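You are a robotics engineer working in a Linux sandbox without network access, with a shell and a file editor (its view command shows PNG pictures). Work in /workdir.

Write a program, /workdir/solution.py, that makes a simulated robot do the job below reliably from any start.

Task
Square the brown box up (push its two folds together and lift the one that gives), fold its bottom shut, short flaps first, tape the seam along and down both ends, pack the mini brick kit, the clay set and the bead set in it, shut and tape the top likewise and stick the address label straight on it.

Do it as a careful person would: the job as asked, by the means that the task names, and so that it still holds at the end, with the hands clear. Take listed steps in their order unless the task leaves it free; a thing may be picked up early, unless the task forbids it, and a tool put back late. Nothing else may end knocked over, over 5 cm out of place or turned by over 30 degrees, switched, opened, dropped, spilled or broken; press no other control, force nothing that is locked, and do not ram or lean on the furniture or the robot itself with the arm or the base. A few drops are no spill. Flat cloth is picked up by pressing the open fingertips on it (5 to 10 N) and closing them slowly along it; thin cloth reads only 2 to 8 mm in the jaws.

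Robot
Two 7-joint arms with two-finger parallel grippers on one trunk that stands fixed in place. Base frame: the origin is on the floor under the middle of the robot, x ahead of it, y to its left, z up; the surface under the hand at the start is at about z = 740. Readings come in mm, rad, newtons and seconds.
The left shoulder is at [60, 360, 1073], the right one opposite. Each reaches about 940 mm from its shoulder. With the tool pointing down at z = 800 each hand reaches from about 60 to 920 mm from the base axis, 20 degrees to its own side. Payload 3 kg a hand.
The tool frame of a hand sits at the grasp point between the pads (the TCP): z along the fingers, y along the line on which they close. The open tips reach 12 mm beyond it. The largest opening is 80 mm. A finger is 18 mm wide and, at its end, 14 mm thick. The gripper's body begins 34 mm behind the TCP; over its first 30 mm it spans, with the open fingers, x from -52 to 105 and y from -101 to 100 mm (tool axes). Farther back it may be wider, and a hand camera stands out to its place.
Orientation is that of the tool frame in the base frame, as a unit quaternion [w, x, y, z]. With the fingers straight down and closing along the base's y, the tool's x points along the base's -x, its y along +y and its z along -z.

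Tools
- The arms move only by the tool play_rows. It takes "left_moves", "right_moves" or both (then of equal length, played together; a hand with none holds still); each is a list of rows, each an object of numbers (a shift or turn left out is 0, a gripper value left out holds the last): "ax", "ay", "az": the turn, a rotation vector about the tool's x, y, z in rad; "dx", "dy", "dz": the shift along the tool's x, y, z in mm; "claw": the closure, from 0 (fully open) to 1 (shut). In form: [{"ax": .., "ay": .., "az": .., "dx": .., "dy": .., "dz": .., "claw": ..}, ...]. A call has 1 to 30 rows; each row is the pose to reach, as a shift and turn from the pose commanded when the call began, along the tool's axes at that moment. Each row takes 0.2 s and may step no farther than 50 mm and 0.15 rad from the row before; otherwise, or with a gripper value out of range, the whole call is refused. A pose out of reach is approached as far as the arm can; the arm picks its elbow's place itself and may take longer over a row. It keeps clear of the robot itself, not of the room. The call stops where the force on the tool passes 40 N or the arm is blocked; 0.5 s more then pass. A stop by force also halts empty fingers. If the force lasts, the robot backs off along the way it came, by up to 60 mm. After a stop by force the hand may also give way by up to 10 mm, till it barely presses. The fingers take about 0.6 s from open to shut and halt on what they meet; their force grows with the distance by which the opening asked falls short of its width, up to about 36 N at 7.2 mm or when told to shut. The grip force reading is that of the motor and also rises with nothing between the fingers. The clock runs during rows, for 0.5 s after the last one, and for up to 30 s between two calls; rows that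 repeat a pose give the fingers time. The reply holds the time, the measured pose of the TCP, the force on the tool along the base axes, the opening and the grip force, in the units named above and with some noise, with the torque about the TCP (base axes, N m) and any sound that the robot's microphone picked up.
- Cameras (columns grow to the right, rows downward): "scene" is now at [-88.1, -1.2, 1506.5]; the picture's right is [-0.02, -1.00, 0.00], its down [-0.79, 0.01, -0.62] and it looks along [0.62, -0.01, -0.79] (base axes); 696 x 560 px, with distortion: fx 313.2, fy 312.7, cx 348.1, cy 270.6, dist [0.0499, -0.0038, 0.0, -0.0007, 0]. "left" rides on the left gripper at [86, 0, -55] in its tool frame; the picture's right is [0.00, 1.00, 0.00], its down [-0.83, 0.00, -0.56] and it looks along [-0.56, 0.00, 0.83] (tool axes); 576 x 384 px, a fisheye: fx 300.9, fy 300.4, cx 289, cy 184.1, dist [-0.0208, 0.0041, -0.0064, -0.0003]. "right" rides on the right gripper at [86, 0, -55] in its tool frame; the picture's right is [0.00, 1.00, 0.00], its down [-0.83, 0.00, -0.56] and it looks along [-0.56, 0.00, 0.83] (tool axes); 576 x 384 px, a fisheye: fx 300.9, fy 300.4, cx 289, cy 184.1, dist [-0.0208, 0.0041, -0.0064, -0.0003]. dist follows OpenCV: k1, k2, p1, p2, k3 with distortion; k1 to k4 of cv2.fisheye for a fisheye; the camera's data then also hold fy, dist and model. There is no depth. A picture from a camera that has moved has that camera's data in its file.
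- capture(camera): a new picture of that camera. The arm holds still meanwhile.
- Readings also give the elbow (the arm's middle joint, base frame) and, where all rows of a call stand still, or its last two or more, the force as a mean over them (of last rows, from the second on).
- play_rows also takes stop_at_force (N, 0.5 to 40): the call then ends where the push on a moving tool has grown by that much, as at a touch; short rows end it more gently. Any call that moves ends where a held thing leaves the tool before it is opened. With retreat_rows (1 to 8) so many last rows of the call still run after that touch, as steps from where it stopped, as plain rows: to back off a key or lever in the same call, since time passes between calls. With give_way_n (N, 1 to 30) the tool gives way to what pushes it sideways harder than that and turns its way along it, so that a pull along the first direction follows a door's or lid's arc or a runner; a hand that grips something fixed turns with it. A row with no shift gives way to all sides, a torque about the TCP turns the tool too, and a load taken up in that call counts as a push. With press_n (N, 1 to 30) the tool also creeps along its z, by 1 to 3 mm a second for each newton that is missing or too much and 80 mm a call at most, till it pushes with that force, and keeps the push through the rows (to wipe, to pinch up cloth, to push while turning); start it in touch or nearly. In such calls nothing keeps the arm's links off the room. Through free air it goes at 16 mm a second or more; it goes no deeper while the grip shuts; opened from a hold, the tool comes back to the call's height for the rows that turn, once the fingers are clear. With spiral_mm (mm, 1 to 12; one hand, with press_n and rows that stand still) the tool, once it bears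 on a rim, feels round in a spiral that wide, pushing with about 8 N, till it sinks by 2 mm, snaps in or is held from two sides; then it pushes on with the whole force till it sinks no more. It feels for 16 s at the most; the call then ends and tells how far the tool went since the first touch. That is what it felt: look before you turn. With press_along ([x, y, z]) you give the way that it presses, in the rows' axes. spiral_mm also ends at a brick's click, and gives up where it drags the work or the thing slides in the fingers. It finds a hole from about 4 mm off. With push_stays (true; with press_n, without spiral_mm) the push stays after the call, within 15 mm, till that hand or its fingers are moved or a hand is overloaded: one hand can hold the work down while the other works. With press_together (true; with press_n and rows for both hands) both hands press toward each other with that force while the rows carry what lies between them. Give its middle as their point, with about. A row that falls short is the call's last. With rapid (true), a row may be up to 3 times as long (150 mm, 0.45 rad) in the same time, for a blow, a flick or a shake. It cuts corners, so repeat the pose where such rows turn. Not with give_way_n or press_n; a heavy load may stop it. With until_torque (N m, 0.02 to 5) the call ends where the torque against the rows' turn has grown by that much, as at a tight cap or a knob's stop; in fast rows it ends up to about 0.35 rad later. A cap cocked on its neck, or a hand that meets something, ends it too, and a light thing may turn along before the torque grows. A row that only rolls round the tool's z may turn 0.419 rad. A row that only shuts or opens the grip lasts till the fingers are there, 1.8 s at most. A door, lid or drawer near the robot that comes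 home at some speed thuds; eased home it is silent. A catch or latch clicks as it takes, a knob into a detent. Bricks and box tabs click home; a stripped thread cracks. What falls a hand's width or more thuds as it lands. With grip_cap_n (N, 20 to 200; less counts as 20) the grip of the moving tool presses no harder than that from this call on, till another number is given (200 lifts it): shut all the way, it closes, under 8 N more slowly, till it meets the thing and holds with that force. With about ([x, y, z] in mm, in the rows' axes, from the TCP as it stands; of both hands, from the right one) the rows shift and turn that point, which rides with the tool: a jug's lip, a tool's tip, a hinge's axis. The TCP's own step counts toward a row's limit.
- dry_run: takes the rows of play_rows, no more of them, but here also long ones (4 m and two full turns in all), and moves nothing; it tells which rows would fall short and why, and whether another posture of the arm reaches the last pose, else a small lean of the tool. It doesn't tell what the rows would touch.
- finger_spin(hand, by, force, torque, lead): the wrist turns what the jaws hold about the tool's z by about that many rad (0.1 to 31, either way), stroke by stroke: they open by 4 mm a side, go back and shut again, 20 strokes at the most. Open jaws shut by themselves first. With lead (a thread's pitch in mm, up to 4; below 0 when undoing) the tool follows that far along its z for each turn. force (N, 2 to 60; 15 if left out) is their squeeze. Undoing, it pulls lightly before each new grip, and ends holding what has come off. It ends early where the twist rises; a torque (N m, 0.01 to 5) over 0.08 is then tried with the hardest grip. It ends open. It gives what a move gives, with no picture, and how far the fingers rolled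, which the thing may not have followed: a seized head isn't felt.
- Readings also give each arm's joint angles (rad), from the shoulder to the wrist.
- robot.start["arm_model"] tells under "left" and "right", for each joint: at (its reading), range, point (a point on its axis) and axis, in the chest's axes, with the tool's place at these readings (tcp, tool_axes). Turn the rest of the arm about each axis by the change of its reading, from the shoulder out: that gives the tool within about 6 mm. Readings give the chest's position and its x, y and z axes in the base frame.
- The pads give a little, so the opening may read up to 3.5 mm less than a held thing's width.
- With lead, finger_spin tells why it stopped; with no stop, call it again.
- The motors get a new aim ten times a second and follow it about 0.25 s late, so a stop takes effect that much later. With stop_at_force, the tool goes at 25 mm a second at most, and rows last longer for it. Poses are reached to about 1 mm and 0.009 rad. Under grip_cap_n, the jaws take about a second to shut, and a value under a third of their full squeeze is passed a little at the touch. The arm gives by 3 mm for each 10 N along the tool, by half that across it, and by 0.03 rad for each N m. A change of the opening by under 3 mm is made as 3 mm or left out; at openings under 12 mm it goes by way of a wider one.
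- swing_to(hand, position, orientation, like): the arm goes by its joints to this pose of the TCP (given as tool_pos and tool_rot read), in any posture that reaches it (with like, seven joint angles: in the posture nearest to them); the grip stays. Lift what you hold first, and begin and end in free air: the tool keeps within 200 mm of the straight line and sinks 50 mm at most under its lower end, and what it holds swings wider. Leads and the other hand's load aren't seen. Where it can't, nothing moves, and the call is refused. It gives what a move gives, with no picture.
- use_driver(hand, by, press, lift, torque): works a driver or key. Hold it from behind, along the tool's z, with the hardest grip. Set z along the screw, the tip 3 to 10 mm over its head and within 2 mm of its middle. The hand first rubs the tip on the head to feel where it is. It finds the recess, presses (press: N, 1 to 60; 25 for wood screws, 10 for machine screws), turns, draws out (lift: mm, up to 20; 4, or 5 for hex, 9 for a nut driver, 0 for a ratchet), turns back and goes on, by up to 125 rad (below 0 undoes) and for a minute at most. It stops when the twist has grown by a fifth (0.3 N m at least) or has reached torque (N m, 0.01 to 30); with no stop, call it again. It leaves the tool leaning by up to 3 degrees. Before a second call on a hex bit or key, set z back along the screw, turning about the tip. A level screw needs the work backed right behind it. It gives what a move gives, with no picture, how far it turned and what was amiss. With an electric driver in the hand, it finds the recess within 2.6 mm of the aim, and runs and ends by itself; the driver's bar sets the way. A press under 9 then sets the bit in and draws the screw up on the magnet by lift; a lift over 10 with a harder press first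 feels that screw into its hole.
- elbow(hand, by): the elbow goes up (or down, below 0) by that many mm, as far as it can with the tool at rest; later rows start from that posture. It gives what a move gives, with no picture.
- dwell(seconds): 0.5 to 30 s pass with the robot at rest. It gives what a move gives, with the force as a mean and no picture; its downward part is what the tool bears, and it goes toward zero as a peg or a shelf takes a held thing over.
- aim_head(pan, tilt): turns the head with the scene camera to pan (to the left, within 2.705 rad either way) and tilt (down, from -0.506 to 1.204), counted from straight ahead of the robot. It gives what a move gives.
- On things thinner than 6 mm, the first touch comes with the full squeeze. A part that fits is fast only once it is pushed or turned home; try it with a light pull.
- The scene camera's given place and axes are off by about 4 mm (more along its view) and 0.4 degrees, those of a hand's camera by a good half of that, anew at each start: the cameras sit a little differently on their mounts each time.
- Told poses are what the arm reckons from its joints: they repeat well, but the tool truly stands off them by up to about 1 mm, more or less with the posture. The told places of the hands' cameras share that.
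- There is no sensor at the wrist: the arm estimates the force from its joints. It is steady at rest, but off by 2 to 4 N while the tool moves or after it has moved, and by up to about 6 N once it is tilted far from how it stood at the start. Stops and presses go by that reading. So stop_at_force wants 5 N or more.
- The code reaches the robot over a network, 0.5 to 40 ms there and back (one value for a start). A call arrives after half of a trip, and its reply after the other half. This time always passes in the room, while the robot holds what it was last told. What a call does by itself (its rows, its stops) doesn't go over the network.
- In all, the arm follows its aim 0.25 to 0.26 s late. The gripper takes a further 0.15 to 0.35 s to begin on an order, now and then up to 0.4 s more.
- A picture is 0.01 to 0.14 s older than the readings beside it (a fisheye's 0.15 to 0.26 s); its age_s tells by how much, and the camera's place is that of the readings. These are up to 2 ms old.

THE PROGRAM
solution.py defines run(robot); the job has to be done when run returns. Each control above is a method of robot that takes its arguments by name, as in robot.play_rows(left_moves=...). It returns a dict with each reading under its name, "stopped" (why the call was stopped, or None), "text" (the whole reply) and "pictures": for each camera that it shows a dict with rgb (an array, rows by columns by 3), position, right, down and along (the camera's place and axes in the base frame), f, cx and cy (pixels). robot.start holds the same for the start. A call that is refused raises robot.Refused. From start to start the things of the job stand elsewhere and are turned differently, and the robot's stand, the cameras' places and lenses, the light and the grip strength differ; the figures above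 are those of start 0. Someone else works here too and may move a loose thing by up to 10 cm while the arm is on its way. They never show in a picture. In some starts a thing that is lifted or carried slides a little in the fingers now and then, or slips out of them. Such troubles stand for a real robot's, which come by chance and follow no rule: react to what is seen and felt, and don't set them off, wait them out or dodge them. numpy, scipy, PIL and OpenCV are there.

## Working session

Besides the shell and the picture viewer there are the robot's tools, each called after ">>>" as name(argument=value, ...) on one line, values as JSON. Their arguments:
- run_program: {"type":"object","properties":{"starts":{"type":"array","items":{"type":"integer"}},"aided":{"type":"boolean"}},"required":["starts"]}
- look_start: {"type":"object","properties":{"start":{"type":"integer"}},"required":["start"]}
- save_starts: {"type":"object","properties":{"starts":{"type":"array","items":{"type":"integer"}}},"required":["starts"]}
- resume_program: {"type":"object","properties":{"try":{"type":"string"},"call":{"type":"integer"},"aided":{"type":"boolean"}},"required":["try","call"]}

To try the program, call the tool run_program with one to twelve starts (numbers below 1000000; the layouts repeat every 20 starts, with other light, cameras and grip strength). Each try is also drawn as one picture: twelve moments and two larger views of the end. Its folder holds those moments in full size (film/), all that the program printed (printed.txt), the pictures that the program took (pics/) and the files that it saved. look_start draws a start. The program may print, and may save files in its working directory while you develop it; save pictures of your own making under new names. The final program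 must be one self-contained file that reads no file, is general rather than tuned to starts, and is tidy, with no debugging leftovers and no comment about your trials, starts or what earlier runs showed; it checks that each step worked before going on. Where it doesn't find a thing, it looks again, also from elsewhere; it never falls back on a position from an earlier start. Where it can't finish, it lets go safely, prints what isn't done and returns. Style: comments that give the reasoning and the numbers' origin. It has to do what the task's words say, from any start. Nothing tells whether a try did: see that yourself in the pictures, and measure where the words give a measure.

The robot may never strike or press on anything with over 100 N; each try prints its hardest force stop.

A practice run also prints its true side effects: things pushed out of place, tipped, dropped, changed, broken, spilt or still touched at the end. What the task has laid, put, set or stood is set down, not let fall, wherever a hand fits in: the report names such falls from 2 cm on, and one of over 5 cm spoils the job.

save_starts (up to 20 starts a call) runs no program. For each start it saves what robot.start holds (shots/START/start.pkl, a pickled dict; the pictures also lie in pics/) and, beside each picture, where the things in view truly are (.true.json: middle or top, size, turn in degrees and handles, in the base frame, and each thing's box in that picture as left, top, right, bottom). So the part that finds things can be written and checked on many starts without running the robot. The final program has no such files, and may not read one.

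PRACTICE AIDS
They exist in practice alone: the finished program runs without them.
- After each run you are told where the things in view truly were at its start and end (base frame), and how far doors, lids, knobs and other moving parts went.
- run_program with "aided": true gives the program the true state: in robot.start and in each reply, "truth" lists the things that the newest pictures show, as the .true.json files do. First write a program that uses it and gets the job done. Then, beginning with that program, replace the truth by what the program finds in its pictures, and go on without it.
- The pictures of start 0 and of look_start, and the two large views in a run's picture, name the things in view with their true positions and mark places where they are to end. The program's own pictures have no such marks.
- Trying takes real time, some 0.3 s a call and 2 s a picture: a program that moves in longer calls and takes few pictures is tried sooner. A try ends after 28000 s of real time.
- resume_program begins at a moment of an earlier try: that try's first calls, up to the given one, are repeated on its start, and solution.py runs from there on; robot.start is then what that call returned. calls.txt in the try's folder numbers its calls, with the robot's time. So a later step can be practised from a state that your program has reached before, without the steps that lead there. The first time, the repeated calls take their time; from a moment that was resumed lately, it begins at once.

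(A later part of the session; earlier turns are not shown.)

```bash
cd /workdir; cat src/6_rig* src/7_plan*
```

```text
# ---------------------------------------------------------------------------------- the robot
class Stopped(Trouble):
    """The robot ended a move early."""


class Rig:
    """The robot, commanded in poses of the base frame."""

    TRAVEL = 1130  # hands cross the table and change posture this high, 110 mm over the standing box

    def __init__(self, robot):
        self.robot, self.reply = robot, robot.start
        self.arms = {hand: Arm(robot.start, hand) for hand in HANDS}
        self.aim = {hand: self.pose(hand) for hand in HANDS}
        self.first = {hand: self.joints(hand)[0] for hand in HANDS}
        self.casts = {}   # each camera's picture of the table's grey
        self.sounds = ""

    def call(self, control, **arguments):
        self.reply = getattr(self.robot, control)(**arguments)
        self.sounds += "".join(line for line in self.reply["text"].splitlines() if line.startswith("heard"))
        return self.reply

    def pose(self, hand):
        w, x, y, z = self.reply[hand + "_tool_rot"]
        return np.array(self.reply[hand + "_tool_pos"]), Rotation.from_quat([x, y, z, w]).as_matrix()

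    def joints(self, hand):
        return np.array([self.reply[hand + "_joint angles"]])

    def force(self, hand):
        return np.array(self.reply[hand + "_ft_force"])

    def opening(self, hand):
        return self.reply[hand + "_grip_width"]

    def move(self, paths, pace=45, claw=None):
        """Plays {hand: [pose, ...]} at no more than `pace` mm a row (0.2 s).  `claw` may differ by hand."""
        claws = claw if isinstance(claw, dict) else dict.fromkeys(HANDS, claw)
        rows = subdivide({hand: [self.aim[hand], *path] for hand, path in paths.items()}, pace, 0.14)
        for first in range(1, max(map(len, rows.values())), 30):
            moves = {}
            for hand in rows:
                (origin, axes), claw = self.aim[hand], claws[hand]
                moves[hand + "_moves"] = [
                    dict(zip(("dx", "dy", "dz", "ax", "ay", "az", "claw"),
                             map(float, [*axes.T @ (p - origin), *rotvec(axes.T @ R), *[claw] * (claw is not None)])))
                    for p, R in rows[hand][first:first + 30]]
                self.aim[hand] = rows[hand][first:first + 30][-1]
            reply = self.call("play_rows", **moves)
            if reply["stopped"] or "out of reach" in reply["text"]:
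                for hand in HANDS if reply["stopped"] else rows:
                    self.aim[hand] = self.pose(hand)
                raise Stopped(reply["stopped"] or "a pose was out of reach")

    def go(self, poses, pace=45, claw=None):
        self.move({hand: [pose] for hand, pose in poses.items()}, pace, claw)

    def grip(self, hand, claw):
        self.move({hand: [self.aim[hand]] * 2}, claw=claw)

    def feel(self, poses, push, goal, depths):
        """Goes to poses(depth), depth by depth, till push() has grown by `goal`.  Gives that depth, or None."""
        before = push()
        for depth in depths:
            self.go(poses(depth))
            if push() - before >= goal:
                return depth
        return None

    # ------------------------------------------------------------------------------ postures
    def overhead(self, hand, pose, height=TRAVEL):
        """A pose raised to the travelling height, and drawn in where the arm could not reach it there."""
        position, R = raised(pose, height)
        reach = position - R[:, 2] * 250 - self.arms[hand].points[1]  # from the shoulder to the wrist, 740 mm at the most
        spare = math.sqrt(max(720 ** 2 - reach[2] ** 2, 0)) / norm(reach[:2])
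        return position + vec(*reach[:2], 0) * min(spare - 1, 0), R

    def choices(self, paths, entering=(), staying=()):
        """Ways to play paths side by side, the best first: (ease, {hand: posture to swing to beforehand, or None}).

        A hand that is `entering` comes to its path from above, as it stands or after a swing.  One that
        is `staying` goes on from where it is.  Any other is taken to be free to choose its posture later.
        """
        steps = subdivide({hand: [self.aim[hand] if hand in staying else self.overhead(hand, path[0]), *path]
                           for hand, path in paths.items()}, 40, 0.14)
        lead = subdivide({hand: [self.aim[hand], steps[hand][0]] for hand in entering}, 40, 0.14)
        count, waiting = max(map(len, steps.values())), max(map(len, lead.values()), default=0)
        eases, postures, balls = {}, {}, {}
        for hand, arm in self.arms.items():
            now = self.joints(hand)
            ease, starts, trail = vec(0.5), [None], np.tile(now, (count, 1, 1))
            if hand in staying:
                ease, trail = arm.follow(now, steps[hand])
            elif hand in entering:
                lead_ease, way = arm.follow(now, lead[hand])
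                starts = np.vstack([way[-1], arm.postures(steps[hand][0])])
                ease, trail = arm.follow(starts, steps[hand])
                ease[0] = min(ease[0], lead_ease[0])
                # A swing takes time and is less foreseeable, so it has to be clearly better.
                ease[1:] -= np.clip(ease[1:], 0, 0.5) * (0.4 + 0.03 * np.abs(starts[1:] - now).sum(1))
                starts = [None, *starts[1:]]
            elif hand in paths:
                starts = arm.postures(steps[hand][0])
                if not len(starts):
                    return []
                ease, trail = arm.follow(starts, steps[hand])
            trail = np.concatenate([np.tile(now, (waiting, len(ease), 1)), trail])
            if hand in entering:
                trail[:waiting, 0] = way[:, 0]
            centres, radii = arm.balls(trail[::2].reshape(-1, 7))
            centres = centres.reshape(-1, len(ease), len(radii), 3)
            if (entering or staying) and hand in paths.keys() - {*entering, *staying}:  # till then, it stands where it is
                centres = np.concatenate([centres, np.broadcast_to(arm.balls(now)[0], centres.shape)], 2)
                radii = np.tile(radii, 2)
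            eases[hand], postures[hand], balls[hand] = ease, starts, (centres, radii)
        # The robot stops by itself where these balls come within 30 mm of each other.
        apart = (gaps(balls["left"], balls["right"]) - 30) / 100 if entering or staying or len(paths) == 2 else 0.5
        score = np.minimum(np.minimum.outer(eases["left"], eases["right"]), apart)
        score += 1e-3 * np.add.outer(eases["left"], eases["right"])
        order = np.dstack(np.unravel_index(np.argsort(-score, axis=None), score.shape))[0]
        return [(score[i, j], {"left": postures["left"][i], "right": postures["right"][j]}) for i, j in order]

    def swing(self, hand, pose, posture):
        x, y, z, w = map(float, Rotation.from_matrix(pose[1]).as_quat())
        reply = self.call("swing_to", hand=hand, position=pose[0].tolist(), orientation=[w, x, y, z],
                          like=posture.tolist())
        self.aim[hand] = self.pose(hand) if reply["stopped"] else pose
        if reply["stopped"]:
            raise Stopped(reply["stopped"])

    def enter(self, paths, claw=None, hands=HANDS, staying=()):
        """Brings the hands over the starts of their paths, in postures from which these can be played."""
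        above = {hand: self.overhead(hand, paths[hand][0]) for hand in hands if hand in paths}
        self.rise(above)
        refused = []
        for attempt in range(8):
            ease, swings = next(((ease, swings) for ease, postures in self.choices(paths, above, staying)
                                 for swings in [{hand: postures[hand] for hand in above if postures[hand] is not None}]
                                 if all(np.abs(q - bad).max() > 0.3 for q in swings.values() for bad in refused)), (-1, {}))
            try:
                if attempt == 0 and ease < 0 or attempt == 3:
                    self.untangle(above)
                    refused = []
                elif ease > -0.15:
                    if len(swings) < len(above):
                        self.go({hand: pose for hand, pose in above.items() if hand not in swings}, claw=claw)
                    for hand, posture in swings.items():
                        refused.append(posture)
                        self.swing(hand, above[hand], posture)
                        refused.pop()
                    if swings and claw is not None:
                        self.go(above, claw=claw)
                    return
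            except (Stopped, self.robot.Refused):
                continue
        raise Trouble("the arms find no posture for the next step")

    def rise(self, hands):
        """Lifts the hands to the travelling height; less where the arms would jam, but clear of the standing box."""
        if all(self.aim[hand][0][2] > self.TRAVEL - 1 for hand in hands):
            return
        for height in (self.TRAVEL, 1080, 1040, 1000):
            paths = {hand: [raised(self.aim[hand], 950), self.overhead(hand, self.aim[hand], height)] for hand in hands}
            if self.choices(paths, staying=hands)[0][0] > 0:
                break
        try:
            self.move(paths)
        except Stopped:
            if min(self.aim[hand][0][2] for hand in hands) < 980:
                raise

    def untangle(self, hands):
        """Takes the hands out to their own sides, with the elbows up as the robot started.

        The robot refuses a swing for which it finds no way; from another place it mostly finds one.
        """
        self.rise(hands)
        for hand in hands:
            side = vec(470, SIDES[hand] * 330 - 100, self.TRAVEL)
            for via in (side, side + (90, 0, 60), side + (0, SIDES[hand] * 150, 120), None):
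                try:
                    self.swing(hand, (side, lean(X)), self.first[hand])
                    break
                except (Stopped, self.robot.Refused):
                    if via is not None:
                        with contextlib.suppress(Stopped):
                            self.go({hand: (via, self.aim[hand][1])})

    # ------------------------------------------------------------------------------ cameras
    def look(self, *cameras):
        """New views.  The robot's own parts are masked out of them."""
        views = []
        for camera in cameras:
            picture = self.robot.capture(camera=camera)["pictures"][camera]
            balls = [(vec(60, y, 780), 110) for y in (360, -360)]  # the arms' feet
            for hand, arm in self.arms.items():
                if hand != camera:
                    centres, radii = arm.balls(self.joints(hand))
                    balls += zip(centres[0], radii + 14)
                (tcp, R), half = self.pose(hand), self.opening(hand) / 2
                balls += [(tcp + R @ (0, side * (half + y), z), radius) for side in (1, -1)
                          for y, z, radius in ((7, 4, 17), (13, -12, 19), (17, -27, 21))]
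                balls += [(tcp + R @ (0, y, -63), 40) for y in range(-90, 91, 20)]
            views.append(View(picture, balls, self.casts.get(camera)))
            self.casts.setdefault(camera, views[-1].grey)
        return views


# ---------------------------------------------------------------------------------- the plan
def sweep(paths, opening=60):
    """The points that the hands pass through on {hand: [pose, ...]}, as far as they are low enough to meet anything."""
    points = np.vstack([swept(path, hand_points(opening)) for path in paths.values()])
    return points[points[:, 2] < TABLE + 285]


class Planner:
    """Chooses where on the table each stage is done, by the room there and by what the arms can do."""

    ROOM = 5      # the least distance planned from anything; the cameras err by 2 to 3 mm
    EASY = 0.12   # rad from the joints' limits that is good enough

    def __init__(self, rig, edge, gun, fixed, loose):
        self.rig, self.edge, self.gun, self.fixed, self.loose = rig, edge, gun, fixed, loose

    def inside(self, point):
        """How far a point lies in from the table's near edge."""
        return (vec(point[0], point[1], TABLE) - self.edge[0]) @ self.edge[1]

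    def ease(self, *stages):
        """The ease of the hardest of these paths; the rest are not played once one is hopeless."""
        worst = 0.5
        for paths in stages:
            worst = min(worst, max((ease for ease, _ in self.rig.choices(paths)), default=-1))
            if worst < 0:
                break
        return worst

    def pick(self, options, points, stages):
        """The first option that has room and is easy, else the easiest.  Those with sets in the way come later."""
        fixed, loose = Obstacles(self.fixed), Obstacles(self.loose)

        def roomy():
            later = []
            for rank, option in enumerate(options):
                while later and later[0][0] < rank - 40:
                    yield later.pop(0)[1]
                swept_points = points(option)
                if swept_points[:, 2].min() > TABLE - 3 and fixed.room(swept_points) > self.ROOM:
                    if loose.room(swept_points) > self.ROOM:
                        yield option
                    else:
                        later.append((rank, option))
            yield from (option for _, option in later)

        best = (0.0, None)
        for tried, option in enumerate(itertools.islice(roomy(), 90)):
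            best = max(best, (self.ease(*stages(option)), option), key=lambda pair: pair[0])
            if best[0] >= (self.EASY if tried < 14 else self.EASY / 2):
                break
        if best[1] is None:
            raise Trouble("there is no place on the table where the arms can do the next step")
        return best[1]

    @staticmethod
    def slide_points(place, goal):
        return np.vstack([edge_points(placed([FLAT], place + (goal - place) * share)) for share in (0.3, 0.6, 1)])

    @staticmethod
    def flat_points(place):
        box = opened(place)
        return np.vstack([sweep(opening_up(place), 48), sweep({"right": overfold(box)}, 48), edge_points(placed([FLAT], place)),
                          sweep(both(Carry(box, box.moved(box.place, 180), -20).arrive()), 30)])

    def flat_place(self, place):
        """Where the box can be squared: where it lies, or the shortest slide away."""
        shifts = sorted(itertools.product(range(-75, 76, 15), range(-90, 91, 15), range(-32, 33, 8)),
                        key=lambda s: math.hypot(s[0], s[1], 3 * s[2]))
        fixed = Obstacles(self.fixed)
        places = (place + shift for shift in shifts if not any(shift)
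                  or self.inside(place + shift) > 110 and fixed.room(self.slide_points(place, place + shift)) > 3)
        return self.pick(places, self.flat_points, lambda p: [opening_up(p), {"right": overfold(opened(p))}])

    def work_stages(self, box):
        """The hands' paths for shutting and taping a box where it stands."""
        box = box.with_flaps(0, -87 * (box.tilt == 0))
        stages = [taping(box, self.gun.place, near_way(box)), long_flaps(box), both(short_flaps(box, SHORT_TRACK))]
        return stages + [both(splay(box)), scooping(box)] * box.splayed

    def work_points(self, box):
        tape, *others = self.work_stages(box)
        splayed = box.with_flaps(0, -87 * (box.tilt == 0)).parts()
        return np.vstack([sweep({"left": tape["left"], "right": tape["right"][-11:]}), *map(sweep, others),
                          edge_points(splayed[:1] + splayed[5:])])

    @staticmethod
    def carry_points(carry):
        goal = edge_points(carry.goal.parts())
        return np.vstack([sweep(carry.whole(), 30), goal[goal[:, 2] > TABLE]])

    def places(self, best, xs, ys, yaws):
        """Places on a grid, the nearest to `best` first; the box's seam has to be well over the table."""
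        grid = [vec(*place) for place in itertools.product(xs, ys, yaws) if self.inside(place) > 88]
        return sorted(grid, key=lambda place: norm((place - best) * (1, 0.5, 4)))

    def work_places(self):
        """The right arm gets its wrist round the gun only near the robot, with the box turned toward it."""
        return self.places((430, -180, 68), range(400, 501, 10), range(-300, -59, 30), (54, 61, 68, 75))

    def to_bottom_work(self, box):
        """The carry that stands the lying box on its top flaps, where its bottom can be shut and taped."""
        def points(carry):
            return np.vstack([self.carry_points(carry), self.work_points(carry.goal), sweep(both(back(carry).arrive()), 30)])

        def back(carry):
            return Carry(carry.goal, carry.goal.moved(carry.goal.place, 90), 65)

        return self.pick((Carry(box, box.moved(place, 180), roll) for place in self.work_places() for roll in (-25, -10)), points,
                         lambda carry: [both(back(carry).arrive()), carry.whole(), *self.work_stages(carry.goal)])

    def to_side(self, box):
        """The carry that lays it down again, squarely before the robot, where the next grip is easy."""
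        def onward(carry):
            return Carry(carry.goal, carry.goal.moved(carry.goal.place, 0), 65)

        places = self.places((490, -170, 90), range(380, 581, 20), range(-320, -59, 20), (80, 90, 100, 110))
        return self.pick((Carry(box, box.moved(place, 90), 65) for place in places if self.inside(place) > 115),
                         lambda carry: np.vstack([self.carry_points(carry), self.carry_points(onward(carry))]),
                         lambda carry: [carry.whole(), onward(carry).whole()])

    def to_upright(self, box):
        places = [box.place] + self.places(box.place, range(380, 581, 20), range(-320, -59, 20), (80, 90, 100, 110))
        return self.pick((Carry(box, box.moved(place, 0), roll) for place in places for roll in (65, 75)),
                         self.carry_points, lambda carry: [carry.whole()])

    def top_work(self, box):
        """Where the upright box can be packed, shut and taped."""
        return self.pick((box.moved(place) for place in self.work_places()), self.work_points, self.work_stages)

    def aside(self, thing, points):
        """The nearest place for a set that is clear of the points, with room for the fingers beside it."""
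        others = Obstacles([other for other in self.fixed + self.loose if other is not thing])
        leftmost = max(other.place[1] for other in self.fixed + self.loose) + 40  # the table is known to reach so far
        spare = Thing(thing.name, thing.colour, thing.shape)
        for shift in sorted(itertools.product(range(-240, 241, 20), range(-240, 241, 20), (0, -30, 30, -60, 60, 90)), key=norm):
            spare.place = thing.place + shift
            block = edge_points(placed(thing.shape, spare.place), 15)
            if min(map(self.inside, block)) > 0 and spare.place[1] < leftmost and others.room(block) > 12 \
                    and Obstacles([spare]).room(points) > 18 \
                    and any(others.room(swept([grasp_at(spare.place, grasp)], hand_points(76))) > 5 for grasp in set_grasps(thing)):
                return spare.place
        raise Trouble(f"there is no room to set the {thing.name} aside")
```

```bash
cd /workdir; sed -n 1,330p src/8_job*
```

```text
# ---------------------------------------------------------------------------------- the job
GIVE = 0.62  # mm by which the two hands together give way to each newton between them


class Job:
    """The steps of the task.  Each looks again before it touches, and checks what it has done."""

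    def __init__(self, robot):
        self.rig = Rig(robot)
        self.flat = Thing("brown box", "brown", [FLAT])
        self.sets = [set_of(name) for name in SETS]  # those that are not packed yet
        self.gun = Thing("tape gun", "red", GUN_RED, GUN_BODY)
        self.label, self.leaflet = Label(), Leaflet()
        self.box = self.edge = None
        self.unloaded = {}  # each hand's force reading in free air
        self.held = {}      # for a hand that holds something: the pose in which it took that off the table

    @property
    def fixed(self):
        return [thing for thing in (self.gun, self.label, self.leaflet) if thing.place is not None]

    @property
    def plan(self):
        return Planner(self.rig, self.edge, self.gun, self.fixed, self.sets)

    # ------------------------------------------------------------------------------ looking
    def home(self, *hands, shift=(0, 0, 0)):
        self.rig.enter({hand: [shifted(HOME[hand], shift)] for hand in hands or HANDS}, claw=0)

    def search(self, things):
        """Looks for the things from above, and from other places till they are all found."""
        for shift in ((0, 0, 0), (-90, 70, 40), (90, -70, 40), (60, 130, 0), (-60, -130, 0)):
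            self.home(shift=shift)
            views = self.rig.look("scene", *HANDS)
            self.edge = self.edge or table_edge(views[0])
            things = [thing for thing in things if not thing.find(views)]
            if not set(things) - {self.leaflet}:
                return
        raise Trouble(f"the {things[0].name} was not found")

    def survey(self):
        self.rig.call("aim_head", pan=-0.25, tilt=0.95)
        self.search([self.flat, *self.sets, self.gun, self.label, self.leaflet])

    def still_there(self, thing, *cameras):
        """Looks from close by.  Tells whether the thing is near enough to where it was for the hands to go on."""
        before = thing.place
        if not thing.find(self.rig.look(*cameras)):
            self.search([thing])
            return False
        return norm((thing.place - before)[:2]) < 15 and abs(wrap(thing.place[2] - before[2])) < 8

    def see_box(self, before=None, loose=5.0):
        """Measures the box from above, with a hand's camera on either side of it.  `before` is what to expect."""
        before = before or self.box
        for shift in ((0, 0, 0), (-60, 50, 50), (60, -50, 50)):
            self.rig.enter({hand: [shifted(vantage(before.place, hand), shift)] for hand in HANDS}, claw=0)
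            views = self.rig.look("scene", *HANDS)
            box, match = before.refit(views, loose=loose)
            for dx, dy in sorted(itertools.product(range(-100, 101, 50), repeat=2), key=norm)[1:]:
                if match > 0.6:
                    break
                box, match = max((box, match), before.moved(before.place + (dx, dy, 0)).refit(views, 30, loose),
                                 key=lambda pair: pair[1])
            if match > 0.5:
                self.box = box
                return
        raise Trouble("the box does not stand as it should")

    def box_stayed(self):
        """A look from where the hands are.  That sees too little to measure by, but shows if the box was moved."""
        box, match = self.box.refit(self.rig.look("scene", *HANDS), 15)
        return match > 0.4 and norm((box.place - self.box.place) * (1, 1, 2)) < 14

    # ------------------------------------------------------------------------------ the sets
    def take(self, thing, onward):
        """Picks a set up with the hand that can also follow onward(grasp).  Gives the hand and its grasp."""
        width = SETS[thing.name][2]
        for _ in range(5):
            others = Obstacles([other for other in self.sets + self.fixed if other is not thing])
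            options = []
            for hand, grasp in itertools.product(HANDS, set_grasps(thing)):
                pose = grasp_at(thing.place, grasp)
                path = [pose, raised(pose, 1010), *onward(grasp)]
                paths = alone(hand, path + [self.rig.overhead(hand, path[-1])])
                room = others.room(swept([pose], hand_points(width + 14)))
                options.append((min(self.plan.ease(paths), 0.3) + min(room - 4, 0) / 10, hand, grasp, paths))
            _, hand, grasp, paths = max(options, key=lambda option: option[0])
            self.rig.enter(paths, claw=0)
            self.rig.go({hand: shifted(grasp_at(thing.place, grasp), Z * 75)})
            if not self.still_there(thing, hand):
                continue
            pose = grasp_at(thing.place, grasp)
            try:
                self.rig.go({hand: shifted(pose, Z * 25)}, claw=1 - (width + 14) / 80)
                self.rig.go({hand: pose}, 10)
            except Stopped:
                self.rig.go({hand: shifted(pose, Z * 75)})
                continue
            self.rig.grip(hand, 1)
            self.rig.go({hand: shifted(pose, Z * 20)}, 10)
            if abs(self.rig.opening(hand) - width) < 6:
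                self.held[hand] = pose
                return hand, grasp
            self.rig.go({hand: pose}, 10)
            self.rig.grip(hand, 0)
        raise Trouble(f"the {thing.name} could not be picked up")

    def let_go(self, hand, room):
        """Opens the fingers by `room` mm."""
        self.rig.grip(hand, max(0, 1 - (self.rig.opening(hand) + room) / 80))
        self.held.pop(hand, None)

    def check_grip(self, hand, thing):
        """Fingers that have lost their load shut all the way."""
        if self.rig.opening(hand) < 8:
            del self.held[hand]
            raise Trouble(f"the {thing.name} slipped out of the fingers")

    def set_down(self, hand, pose, room, over):
        """Carries what a hand holds at the height `over`, and lets go when the table bears it."""
        rig = self.rig
        way = [raised(rig.aim[hand], over), raised(pose, max(over, rig.aim[hand][0][2])), shifted(pose, Z * 15)]
        if rig.choices({hand: way}, staying=[hand])[0][0] < 0.03:
            way = [raised(pose, over), way[-1]]
            rig.enter({hand: way})
        rig.move({hand: way}, 35)
        rig.feel(lambda height: {hand: shifted(pose, Z * height)}, lambda: rig.force(hand)[2], 5, np.arange(6, -5, -2.0))
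        self.let_go(hand, room)
        rig.go({hand: shifted(pose, Z * 100)}, 30)

    def make_room(self, points):
        """Sets aside the sets that lie among the points."""
        for thing in self.sets:
            if Obstacles([thing]).room(points) < Planner.ROOM:
                place = self.plan.aside(thing, np.vstack([points, self.box_points()]))
                hand, grasp = self.take(thing, lambda grasp: [grasp_at(place, grasp)])
                self.set_down(hand, grasp_at(place, grasp), 14, 875)
                thing.place = place

    def box_points(self):
        return edge_points(self.box.parts() if self.box else placed(self.flat.shape, self.flat.place), 20)

    def splay(self):
        rig = self.rig
        self.approach(lambda: both(splay(self.box)), 0.5)
        poses = splay(self.box)
        rig.move(both(poses[:3]), 25)
        rig.move(both(poses[3:]), 7)
        self.box = self.box.with_flaps(0, -87)

    def pack_set(self):
        rig, thing = self.rig, self.sets[0]

        def lowered(grasp, height):
            """The hand over the box, turned whichever way round is nearer to how it picks the set up."""
            return min((into_box(self.box, thing.name, end, height) for end in (1, -1)),
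                       key=lambda pose: round(-pose[1][:, 0] @ grasp_at(thing.place, grasp)[1][:, 0], 1))

        hand, grasp = self.take(thing, lambda grasp: [lowered(grasp, 190), lowered(grasp, 0)])

        def over(height):
            return {hand: lowered(grasp, height)}

        rig.move({hand: [raised(rig.aim[hand], 1010), raised(over(0)[hand], 1010)]}, 35)
        rig.go(over(75), 25)
        self.check_grip(hand, thing)
        rig.go(over(12), 15)
        rig.feel(over, lambda: rig.force(hand)[2], 5, np.arange(9, -7, -2.0))
        self.let_go(hand, 9)
        rig.go(over(110), 25)
        if not self.box.holds(thing, rig.look(hand)):
            raise Trouble(f"the {thing.name} is not seen in the box")
        self.sets.remove(thing)
        self.see_box()

    # ------------------------------------------------------------------------------ squaring
    def slide(self, goal):
        """Slides the flat box under the fingertips of both hands."""
        rig, place = self.rig, self.flat.place
        rig.enter(both([on_flat(place, 100), on_flat(place, 0), on_flat(goal, 0)]), claw=0.2)
        rig.go(on_flat(place, 100))
        if not self.still_there(self.flat, "scene", *HANDS):
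            return
        place = self.flat.place
        rig.go(on_flat(place, 12), 30)
        height = rig.feel(lambda height: on_flat(place, height), lambda: min(rig.force(hand)[2] for hand in HANDS),
                          7, np.arange(6, -9, -1.5))
        if height is not None:
            rig.move(both([on_flat(place + (goal - place) * share, height) for share in (0.25, 0.5, 0.75, 1)]), 8)
            self.flat.place = goal
        rig.go(on_flat(self.flat.place, 100), 25)
        self.still_there(self.flat, "scene", *HANDS)

    def reach_folds(self):
        """Brings the hands over the two folds, after making room for them."""
        for _ in range(6):
            place = self.plan.flat_place(self.flat.place)
            self.make_room(np.vstack([Planner.flat_points(place), Planner.slide_points(self.flat.place, place)]))
            if norm(place - self.flat.place) > 1:
                self.slide(place)
                continue
            self.rig.enter(opening_up(place), claw=0.4)
            self.rig.go(folds(place, squeeze=-16, height=100))
            if self.still_there(self.flat, "scene", *HANDS):
                return
        raise Trouble("there is no room to square the box")

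    def squeeze(self, u):
        """The force with which the hands press toward each other."""
        return (self.rig.force("left") - self.rig.force("right")) @ u / 2

    def open_up(self):
        """Pushes the folds together and lifts the right one, till the box stands open."""
        rig, place = self.rig, self.flat.place
        u, level = heading(place[2]), 0.0

        def hands(angle, overlap, height=0.0):
            return folds(place, angle, overlap, level + height)

        # The crease is only 3.5 mm over the table, so the table's own height is felt first.
        rig.move(both([hands(FLAT_ANGLE, -20, height) for height in (25, 6)]), 25)
        rig.feel(lambda height: {"left": hands(FLAT_ANGLE, -20, height)["left"]}, lambda: rig.force("left")[2], 5,
                 np.arange(2.5, -6, -1.5))
        level = rig.pose("left")[0][2] + 0.8 - hands(FLAT_ANGLE, -20)["left"][0][2]
        for force in (24, 30, 33):
            rig.go(hands(FLAT_ANGLE, -16), 3)
            free = self.squeeze(u)
            overlap = rig.feel(lambda overlap: hands(FLAT_ANGLE, overlap), lambda: self.squeeze(u), 8, np.arange(-2, 21, 3.0))
            if overlap is None:
                raise Trouble("the hands did not meet the box's folds")
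            touch = overlap - GIVE * (self.squeeze(u) - free)
            rig.go(hands(7, touch + GIVE * 10), 6)
            rig.go(hands(7, touch + GIVE * force), 4)  # the walls part at 13 to 24 N
            rig.move(both([hands(14, touch + GIVE * 17), hands(21, touch + GIVE * 10)]), 7)
            # A box that has only tilted is 6 mm longer than one that has opened, which adds 10 N.
            if self.squeeze(u) - free < 15:
                break
            rig.move(both([hands(7, touch + 3), hands(FLAT_ANGLE, touch + 3, 2)]), 8)
        else:
            raise Trouble("the box's folds did not give")
        rig.move(both([hands(angle, touch + np.interp(angle, (21, 45), (6, 1.5))) for angle in range(25, 91, 5)]), 10)

    def set_creases(self):
        """Shears the box well past square, so that its creases spring back to square and no farther."""
        rig, box = self.rig, opened(self.flat.place)
        rig.go({"right": overfold(box, -8)[0]}, 8)
        sunk = rig.feel(lambda sunk: {"right": overfold(box, sunk)[0]}, lambda: rig.force("right")[2], 8, np.arange(-4, 19, 2.0))
        away = shifted(rig.aim["left"], box.u * 30 + Z * 15)
        rig.move({"left": [away, shifted(away, box.u * 80 + Z * 255)]}, 35)
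        rig.move({"right": overfold(box, sunk or 0)}, 7)
        rig.call("dwell", seconds=6)
        way = overfold(box)
        rig.move({"right": way[::-1]}, 9)
        rig.move({"right": [shifted(way[0], Z * 10 - box.u * 12), shifted(way[0], Z * 130 - box.u * 30)]}, 25)
        self.see_box(box)

    # ------------------------------------------------------------------------------ turning the box
    def approach(self, paths, claw, prepare=tuple):
        """Brings the hands to the start of paths(), and again if the box is then seen to have been moved.

        prepare() may put hands over that start beforehand, in postures of its choice; it gives their names.
        """
        for last in (False, True):
            planned = paths()
            self.make_room(sweep(planned))
            staying = prepare()
            self.rig.enter(planned, claw, [hand for hand in HANDS if hand not in staying], staying)
            self.rig.go({hand: path[0] for hand, path in planned.items()})
            if last or self.box_stayed():
                return
            self.see_box()

    def carry(self, planned):
        """Takes the box by its end walls and sets it down as planned."""
        rig = self.rig

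        def way():
            return Carry(self.box, planned.goal, planned.roll)

        self.make_room(Planner.carry_points(planned))
        self.approach(lambda: way().whole(), Carry.CLAW)
        carry = way()
        rig.move(both(carry.arrive()), 25)
        gap = rig.feel(lambda gap: carry.hands(0, gap), lambda: self.squeeze(carry.box.u), 8, np.arange(4, -12, -1.5))
        if gap is None:
            raise Trouble("the hands did not meet the box's ends")
        rig.go(carry.hands(0, gap, height=carry.LIFT), 20)
        rig.move(both(carry.travel(gap)), 25)
        rise = rig.feel(lambda rise: carry.hands(1, gap, rise), lambda: sum(rig.force(hand)[2] for hand in HANDS), 6,
                        np.arange(6, -9, -2.0))
        rise = (rise or 0) + 1
        rig.move(both([carry.hands(1, 3, rise), carry.hands(1, 12, rise)]), 4)
        rig.move(both(carry.leave()[1:]), 30)
        self.box = self.box.moved(carry.goal.place, carry.goal.tilt)
        self.see_box()

    def turn_bottom_up(self):
        self.carry(self.plan.to_bottom_work(self.box))

    def lay_down(self):
        self.carry(self.plan.to_side(self.box))

    def stand_up(self):
        self.carry(self.plan.to_upright(self.box))

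    def bring_near(self):
        """Draws the upright box to its work place by one flap."""
        rig, goal = self.rig, self.plan.top_work(self.box)

        def way(hand, end):
            boxes = [self.box.moved(self.box.place + (goal.place - self.box.place) * share) for share in np.linspace(0, 1, 5)]
            return alone(hand, [pinch_flap(self.box, hand, end, 70)] + [pinch_flap(box, hand, end) for box in boxes])

        hand, end = max(itertools.product(HANDS, (1, -1)), key=lambda grip: self.plan.ease(way(*grip)))
        self.make_room(self.plan.work_points(goal))
        self.approach(lambda: way(hand, end), 0.3)
        path = way(hand, end)[hand]
        rig.move({hand: path[:2]}, 20)
        rig.grip(hand, 1)
        rig.move({hand: path[2:]}, 10)
        rig.grip(hand, 0.5)
        rig.go({hand: shifted(path[-1], Z * 70)}, 25)
        self.box = self.box.moved(goal.place)
        self.see_box()

    # ------------------------------------------------------------------------------ the flaps
    def fold_short_flaps(self):
        """Folds both short flaps in as far as there is room under them, so that they stay down."""
        rig, empty = self.rig, self.box.tilt == 180
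```

```bash
cd /workdir; sed -n 331,700p src/8_job*
```

```text
        track = SHORT_TRACK + (DEEP_TRACK if empty else [(34, -16)])
        self.approach(lambda: both(short_flaps(self.box, track)), 0)
        poses = short_flaps(self.box, track)
        rig.move(both(poses[:2]), 25)
        rig.move(both(poses[2:]), 6)
        rig.call("dwell", seconds=1.5)
        rig.move(both(poses[:6:-1] + short_flaps(self.box, [(35, 0), (35, 60)])), 12)
        self.box.flaps[self.box.upper][:2] = 95 if empty else 67

    def hold_down(self, hand, pose, force, first=-3.0):
        """Lowers a hand toward pose(0) till it presses with that force.  It has to get there, within 5 mm."""
        rig, depth = self.rig, first
        while depth < 12:
            rig.go({hand: pose(depth)})
            missing = force - (rig.force(hand)[2] - self.unloaded[hand])
            if missing < 1.5:
                break
            depth += np.clip(0.25 * missing, 1, 2.5)  # the arm gives by about 0.25 mm a newton
        if abs(rig.pose(hand)[0][2] - pose(0)[0][2]) > 5:
            raise Trouble("the flaps do not lie flat")
        return depth

    def unload(self, *hands):
        """Notes what the hands' force readings are in free air."""
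        self.unloaded.update({hand: self.rig.force(hand)[2] for hand in hands})

    def press_far_flap(self):
        self.hold_down("right", lambda depth: far_flap(self.box, [(46, 14 - depth)])[0], 16, 6)

    def fold_long_flaps(self):
        self.see_box()
        if self.box.splayed:
            self.fold_splayed_flaps()
        else:
            self.fold_standing_flaps()

    def fold_standing_flaps(self):
        rig = self.rig

        def left_first():
            """The left arm keeps its posture till the tape is on, so it chooses first."""
            rig.untangle(["right"])
            rig.enter(taping(self.box, self.gun.place, near_way(self.box)), 0, hands=["left"])
            return ["left"]

        self.approach(lambda: long_flaps(self.box), {"left": 0, "right": 0.7}, left_first)
        way, count = long_flaps(self.box), len(LONG_TRACK)
        rig.move({hand: path[:2] for hand, path in way.items()}, 25)
        self.unload(*HANDS)
        rig.move({hand: path[2:count] for hand, path in way.items()}, 6)
        self.press_far_flap()
        self.take_over(way["left"][count:])

    def fold_splayed_flaps(self):
        rig = self.rig

        def right_first():
            """The right arm keeps its posture while the left one folds the near flap, so it chooses first."""
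            rig.enter(long_flaps(self.box), 0.7, hands=["right"])
            return ["right"]

        self.approach(lambda: scooping(self.box), {"left": 0, "right": 0.7}, right_first)
        box, way = self.box, scooping(self.box)
        rig.go({"left": way["left"][1]}, 8)
        rig.move({"right": way["right"][:3]}, 30)
        self.unload("right")
        rig.move({"right": way["right"][3:]}, 8)
        self.press_far_flap()
        rig.go({"left": over_short_flaps(box, 110)}, 20)
        way = near_way(box)
        rig.enter(taping(box, self.gun.place, way), 0, hands=["left"])
        rig.move({"left": way[:2]}, 30)
        self.unload("left")
        self.take_over(way[2:])

    def take_over(self, way):
        """The left hand brings the near flap down and takes the far one over from the right hand."""
        rig, box = self.rig, self.box
        rig.move({"left": way}, 8)
        depth = self.hold_down("left", lambda depth: near_flap(box, 90, depth), 15)
        rig.go({"right": shifted(rig.aim["right"], Z * 45 + box.v * 25)}, 12)
        self.hold_down("left", lambda depth: near_flap(box, 90, depth), 19, depth)
        box.flaps[box.upper] = 90
        # The box may have crept meanwhile, and tape takes only within about 15 mm of the seam.
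        rig.enter({"right": [shifted(vantage(box.place, "right"), (70, 110, 30))]}, 0.2)
        seen, match = box.refit(rig.look("scene", "right"), spread=6.0, loose=0.5)
        if match > 0.5:
            self.box = seen

    # ------------------------------------------------------------------------------ taping
    def fetch_gun(self):
        rig = self.rig
        for _ in range(5):
            rig.enter(taping(self.box, self.gun.place), 0.2, hands=["right"], staying=["left"])
            rig.go({"right": shifted(grasp_at(self.gun.place, PLAIN_GRASP), Z * 110)})
            before = self.gun.place
            if not self.gun.find(rig.look("right")):
                rig.rise(["right"])
                self.gun.find(rig.look("right", "scene"))
                continue
            if norm(self.gun.place - before) > 15:
                continue
            pose = grasp_at(self.gun.place, PLAIN_GRASP)
            rig.go({"right": shifted(pose, Z * 40)})
            rig.go({"right": pose}, 15)
            rig.grip("right", 1)
            if abs(rig.opening("right") - 22) < 4:
                self.held["right"] = pose
                return
            rig.grip("right", 0.2)
        raise Trouble("the tape gun could not be picked up")

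    def roller(self, along, up, facing, pitch, depth):
        """The gun's roller on the point (along, up) of a face, the hand aimed `depth` mm past it.

        `facing` is the way the face looks: 0 toward +u, 90 up, 180 toward -u.
        """
        normal = self.box.u * cosd(facing) + Z * sind(facing)
        return {"right": shifted(gun_pose(self.box, PLAIN_GRASP, along, up, pitch), normal * (ROLLER_RADIUS - depth))}

    def roller_push(self, facing):
        return (self.rig.force("right") - self.rest) @ (self.box.u * cosd(facing) + Z * sind(facing))

    def roll(self, stations, facing, start, force=7):
        """Feels for a face from the depth `start` on, then rolls through stations (along, up, pitch) with 7 N.

        The hand gives by 0.25 mm a newton, and by 1.1 mm more when the push is across the 190 mm long gun.
        """
        rig, depth = self.rig, start

        def give(pitch):
            return 0.25 + 1.1 * cosd(pitch + facing - 80) ** 2

        along, up, pitch = stations[0]
        for _ in range(14):
            rig.go(self.roller(along, up, facing, pitch, depth), 9)
            if self.roller_push(facing) > 5.5:
                break
            depth += max(1.2, 2 * give(pitch))
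        else:
            raise Trouble("the tape gun did not meet the box")
        touch = depth - give(pitch) * self.roller_push(facing)
        for along, up, pitch in stations:
            depth = touch + force * give(pitch)
            rig.go(self.roller(along, up, facing, pitch, depth), 9)
            touch += np.clip((force - self.roller_push(facing)) * give(pitch) * 0.5, -2, 1.2)
        return touch

    def start_tape(self):
        """Lays the tape up the first end and far enough along the seam to hold the flaps."""
        rig = self.rig
        rig.move({"right": taping(self.box, self.gun.place)["right"][2:4]}, 40)
        rig.move(both([self.roller(-HALF_LONG, -LEG, 0, 92, depth) for depth in (-30, -10)]), 25)
        self.check_grip("right", self.gun)
        self.rest = rig.force("right")
        touch = self.roll([(-HALF_LONG, up, 92) for up in np.linspace(-LEG, -4, 5)], 0, -6)
        # Pressed round the corner, the roller would catch on the ends of the long flaps.
        rig.move(both([self.roller(-HALF_LONG, -3, 0, 92, touch)]
                      + [self.roller(touch - HALF_LONG, 0, facing, 92 - facing / 4, -1) for facing in (10, 35, 62, 90)]), 6)
        self.touch = self.roll([(along, 0, 68) for along in (-117, -110, -103, -96)], 90, -0.5, 10)

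    def make_way(self):
        """The tape holds the flaps now, so the left hand moves off the seam and only keeps the box in place."""
        rig, box = self.rig, self.box
        rig.move({"left": [shifted(rig.aim["left"], Z * 16), beside_seam(box, 18), beside_seam(box, 8)]}, 12)
        self.unload("left")
        self.hold_down("left", lambda depth: beside_seam(box, -depth), 16)

    def finish_tape(self):
        rig = self.rig
        touch = self.roll([(along, 0, np.interp(along, (-96, 118), (68, 40))) for along in np.linspace(-96, 118, 13)],
                          90, self.touch + 2, 9)
        rig.move(both([self.roller(HALF_LONG, -touch, facing, 40 - (facing - 90) / 6, -depth)
                       for facing, depth in ((90, 0), (115, 1), (145, 3), (180, 4))] + [self.roller(HALF_LONG, -10, 180, 25, -4)]), 6)
        self.rest, rig.sounds = rig.force("right"), ""
        self.touch = self.roll([(HALF_LONG, up, 25) for up in np.linspace(-10, -LEG, 5)], 180, -2)

    def cut_tape(self):
        """Tips the gun till its blade cuts.  Tape rips off the roll only while it takes, so that sound is the check."""
        rig, box = self.rig, self.box
        laid, rig.sounds = "rip" in rig.sounds, ""
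        for pitch in range(30, 66, 5):
            rig.go(self.roller(HALF_LONG, -LEG, 180, pitch, self.touch + 4))
            if "snap" in rig.sounds or self.roller_push(180) > 12:
                break
        rig.go(self.roller(HALF_LONG, -LEG, 180, pitch, -40), 12)
        rig.go({"right": gun_pose(box, PLAIN_GRASP, 180, 80, 55)}, 30)
        if not laid:
            raise Trouble("the tape did not take all the way")

    def return_gun(self):
        self.rig.go({"left": beside_seam(self.box, 60)}, 15)
        self.check_grip("right", self.gun)
        self.set_down("right", self.held["right"], 42, 900)

    # ------------------------------------------------------------------------------ the label
    def peel_label(self):
        """Takes the label off its feeder.  Gives the hand that holds it and the way round that hand is."""
        rig = self.rig
        self.see_box()
        for _ in range(5):
            hand, side = max(itertools.product(HANDS, (1, -1)), key=lambda grip: (grip[0] == "left") * 0.01 + min(
                self.plan.ease(alone(grip[0], peeling(self.label.place, grip[1]))), 0.1))
            way = peeling(self.label.place, side)
            rig.enter(alone(hand, way), 0.6)
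            rig.go({hand: way[0]})
            if not self.still_there(self.label, hand):
                continue
            way = peeling(self.label.place, side)
            rig.move({hand: way[:4]}, 12)
            rig.grip(hand, 1)
            rig.move({hand: way[4:7]}, 8)
            rig.move({hand: way[7:]}, 25)
            return hand, side
        raise Trouble("the label could not be taken off its feeder")

    def stick_label(self):
        rig = self.rig
        hand, side = self.peel_label()
        way = laying(self.box, hand, side)
        rig.enter(alone(hand, way))
        rig.move({hand: way[:2]}, 30)
        rig.move({hand: way[2:8]}, 6)
        rig.call("dwell", seconds=1)
        rig.grip(hand, 0.9)
        rig.move({hand: way[8:]}, 5)

    def press_label(self):
        """Dabs the label on all over with 10 N.  A stroke would drag the box along."""
        rig, box = self.rig, self.box

        def way(hand, end):
            return alone(hand, [on_label(box, end, along, height) for along, height in ((0, 25), (-45, 0), (45, 0))])

        hand, end = max(itertools.product(HANDS, (1, -1)), key=lambda grip: self.plan.ease(way(*grip)))
        rig.enter(way(hand, end), 0.5)
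        rig.move({hand: [on_label(box, end, 0, height) for height in (25, 6)]}, 25)
        self.unload(hand)
        depth = self.hold_down(hand, lambda depth: on_label(box, end, 0, -depth), 10)
        for claw, stops in ((0.5, (-24, -46, 24, 46)), (0.95, (38, 0, -38))):
            rig.go({hand: shifted(rig.aim[hand], Z * 10)}, 10)
            rig.grip(hand, claw)
            for along in stops:
                rig.move({hand: [raised(rig.aim[hand], box.top[2] + 20)]
                          + [on_label(box, end, along, height) for height in (8, -depth, -depth)]}, 12)
        rig.go({hand: shifted(rig.aim[hand], Z * 40)}, 20)

    def check_label(self):
        self.see_box()
        box = self.box
        stuck = Thing("address label", "white", [self.label.shape[0] + Z * (2 * HALF_HIGH - FEEDER_HEIGHT)])
        stuck.place = goal = vec(*label_middle(box)[:2], box.place[2])
        if not stuck.find(self.rig.look("scene", *HANDS)) or norm((stuck.place - goal)[:2]) > 25:
            raise Trouble("the label is not seen in its place on the box")
        if abs(wrap(stuck.place[2] - goal[2], 180)) > 5:
            raise Trouble("the label is not straight")

    # ------------------------------------------------------------------------------ the whole
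    def stages(self):
        """What has to be done, and the steps that do it.  A stage that fails is begun again."""
        tape = [self.fold_long_flaps, self.fetch_gun, self.start_tape, self.make_way, self.finish_tape,
                self.cut_tape, self.return_gun]
        return [("find the things", [self.survey]),
                ("square the box up", [self.reach_folds, self.open_up, self.set_creases]),
                ("turn its bottom up", [self.turn_bottom_up]),
                ("fold the bottom's short flaps", [self.fold_short_flaps]),
                ("shut and tape the bottom", tape),
                ("lay the box down", [self.lay_down]), ("stand it up", [self.stand_up]),
                ("draw it near", [self.bring_near]), ("open its top wide", [self.splay]),
                *[(f"pack the {name}", [self.pack_set]) for name in SETS],
                ("fold the top's short flaps", [self.fold_short_flaps]),
                ("shut and tape the top", tape),
                ("stick the label on", [self.stick_label]),
                ("press the label on", [self.press_label, self.check_label])]

    def clear_hands(self):
        """Lifts the hands off the work, puts back what they hold and opens them."""
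        rig = self.rig
        for hand in HANDS:
            with contextlib.suppress(Trouble, rig.robot.Refused):
                rig.go({hand: shifted(rig.pose(hand), Z * 30)}, 10)
                rig.rise([hand])
                if hand in self.held and rig.opening(hand) > 8:
                    self.set_down(hand, self.held[hand], 14, 900)
                self.let_go(hand, 80)

    def look_again(self):
        """After a failure nothing is taken to be where it was."""
        self.search([*self.sets, self.gun] + [self.flat] * (self.box is None))
        if self.box:
            self.see_box(loose=25)

    def work(self):
        stages = self.stages()
        for done, (what, steps) in enumerate(stages):
            for attempt in range(3):
                try:
                    if attempt:
                        self.look_again()
                    for step in steps:
                        step()
                    break
                except (Trouble, self.rig.robot.Refused) as trouble:
                    print(f"Could not {what}: {trouble}.")
                    self.clear_hands()
            else:
                print("Not done: " + "; ".join(what for what, _ in stages[done:]) + ".")
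                return
        print("The box is packed, taped and labelled.")


def run(robot):
    Job(robot).work()
```

```bash
cd /workdir; ls dev runs | head -120; cat dev/build.py; cat dev/v2.py; cat dev/lg.sh; cat dev/rec.py
```

```text
dev:
all.sh
base0.py
build.py
cal.py
col.py
core.py
crop.py
dbg.py
e1.py
e10.py
e11.py
e2.py
e3.py
e4.py
e5.py
e6.py
e7.py
e8.py
e9.py
harness.py
kin.py
kin2.py
l1.py
l2.py
lay.py
layouts.pkl
lg.sh
lib.py
log.txt
maps.py
mk.sh
mock.py
mont.py
ortho.py
rec.py
replay.py
show.sh
study.py
study2.py
study3.py
survey.py
t1.py
t2.py
t3.py
t4.py
t5.py
t6.py
t7.py
t8.py
tools.py
v1.py
v2.py
x1.py
x2.py
x3.py
x4.py
x5.py

runs:
002_start1
003_start7
004_start7
005_start7
006_start7
007_start7
008_start7
009_start7
010_start7
011_start7
012_start7
013_start7
014_start7
015_start7
016_start7
017_start7
018_start7
019_start7
020_start14
020_start15
020_start3
020_start4
020_start6
021_start0
021_start2
021_start7
022_start7
023_start7
024_start0
024_start7
025_start7
026_start7
027_start7
028_start7
029_start7
030_start7
031_start7
032_start7
033_start7
034_start7
035_start7
036_start7
037_start7
038_start7
039_start7
040_start7
041_start22
041_start24
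041_start27
041_start38
"""build.py [stop=K] [from=runs/NNN_startN:K] [extra=file] [final]"""
import sys,glob,pickle,base64,os
a=dict((x.split('=')+[''])[:2] for x in sys.argv[1:])
s='\n\n'.join(open(f).read().rstrip('\n')+'\n' for f in sorted(glob.glob('/workdir/src/[1-9]_*.py')))
if 'final' not in a:
    res=None
    if 'from' in a:
        d,k=a['from'].split(':'); d=d if d.startswith('runs') else 'runs/'+d
        m=pickle.load(open(f'/workdir/{d}/marks.pkl','rb'))[int(k)]; m=pickle.dumps({**pickle.loads(m),**({'k':int(a['k'])} if 'k' in a else {})}); res=base64.b64encode(m).decode(); print('resume',d,'call',pickle.loads(m)['n'])
    s+=open('/workdir/dev/harness.py').read()+f"RESUME={res!r}\nSTOP={a.get('stop',99)}\nRETRY={a.get('retry',1)}\n"
    if 'extra' in a: s+=open(a['extra']).read()
compile(s,'solution.py','exec'); open('/workdir/solution.py','w').write(s); os.system('date +%T')
exec(open('/workdir/dev/rec.py').read())
TN={'brown box': 'brown box', 'brick kit': 'mini brick kit', 'tape gun': 'red tape gun', 'leaflet': 'box leaflet'}
exec(H[H.index('def true_place'):H.index('RECORD =')])
def mk(n): return Label() if n=='address label' else Leaflet() if n=='leaflet' else set_of(n) if n in SETS else Thing(n,'red',GUN_RED,GUN_BODY) if n=='tape gun' else Job.__init__ and Thing("brown box", "brown", [brick((-FLAT_LONG, FLAT_LONG), (-FLAT_WIDE, FLAT_WIDE), (0, 9))])
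for run in sys.argv[2:]:
    r=Rec(run); seen=set(); print('==',run)
    for a in r.R:
        if a[0]=='refit' and 'b' in sys.argv[1] and tuple(a[2]) not in seen:
            seen.add(tuple(a[2])); box=thaw(a[1]); t=true_box(a[5])
            if t is None: continue
            vs=[r.view(n) for n in a[2]]; b,m=box.refit(vs,*a[3],**a[4])[:2]; e=b.place-t; e[2]=wrap(e[2],180); e0=box.place-t; e0[2]=wrap(e0[2],180)
            print(a[2][0],box.tilt,'prior',e0,'err',e,round(m,2),'skew %.1f'%b.skew,[int(v.eye[2]) for v in vs])
        if a[0]=='find' and 'f' in sys.argv[1]:
            t=mk(a[1]); t.place=a[2]; ok=t.find([r.view(n) for n in a[3]]); k=TN.get(a[1],a[1])
            e=t.place-true_place(k,a[4][k]) if ok and k in a[4] else None
            if e is not None: e[2]=wrap(e[2],180)
            print(a[3],a[1],ok,e)
#!/bin/bash
# lg.sh run fromstep [tostep]
awk -v a="== $2 " -v b="== ${3:-999} " 'index($0,a)==1{p=1} index($0,b)==1{p=0} p' /workdir/runs/$1/log.txt | grep -v -E "capture|^  File|^    |Traceback|cpu" | sed 's/STOP.*/STOP/; s/  */ /g; s/\[ /[/g' | cut -c1-${W:-170}
exec(open('/workdir/dev/core.py').read())
H=open('/workdir/dev/harness.py').read(); exec(H[H.index('def freeze'):])
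def records(run):
    f=open(f'/workdir/runs/{run}/record.pkl','rb'); out=[]
    while True:
        try: out.append(pickle.load(f))
        except EOFError: break
    return out
class Rec:
    def __init__(s,run):
        s.run=run; s.R=records(run); s.meta={a[1]:a for a in s.R if a[0]=='view'}; s.cache={}
        files=sorted(glob.glob(f'/workdir/runs/{run}/pics/*.png'),key=lambda f:int(os.path.basename(f).split('_')[0]))
        s.files={}; ks=[k for k in s.meta]
        for k in ks:
            for f in files:
                if f not in s.files.values() and np.allclose(json.load(open(f[:-4]+'.json'))['position'],s.meta[k][2]['position'],atol=.06): s.files[k]=f; break
    def view(s,n):
        if n not in s.cache:
            _,_,pic,balls,cast=s.meta[n]; pic=dict(pic,rgb=cv2.imread(s.files[n])[...,::-1].copy()); s.cache[n]=View(pic,balls,cast); s.cache[n].cam=s.files[n].split('_')[-1][:-4]
        return s.cache[n]
def true_box(T):
    if 'brown box back wall' not in T: return None
    a,b=np.array(T['brown box']['centre']),np.array(T['brown box back wall']['centre']); c=(a+b)/2
    return vec(c[0],c[1],wrap(T['brown box']['yaw']-90,180)+90)
```

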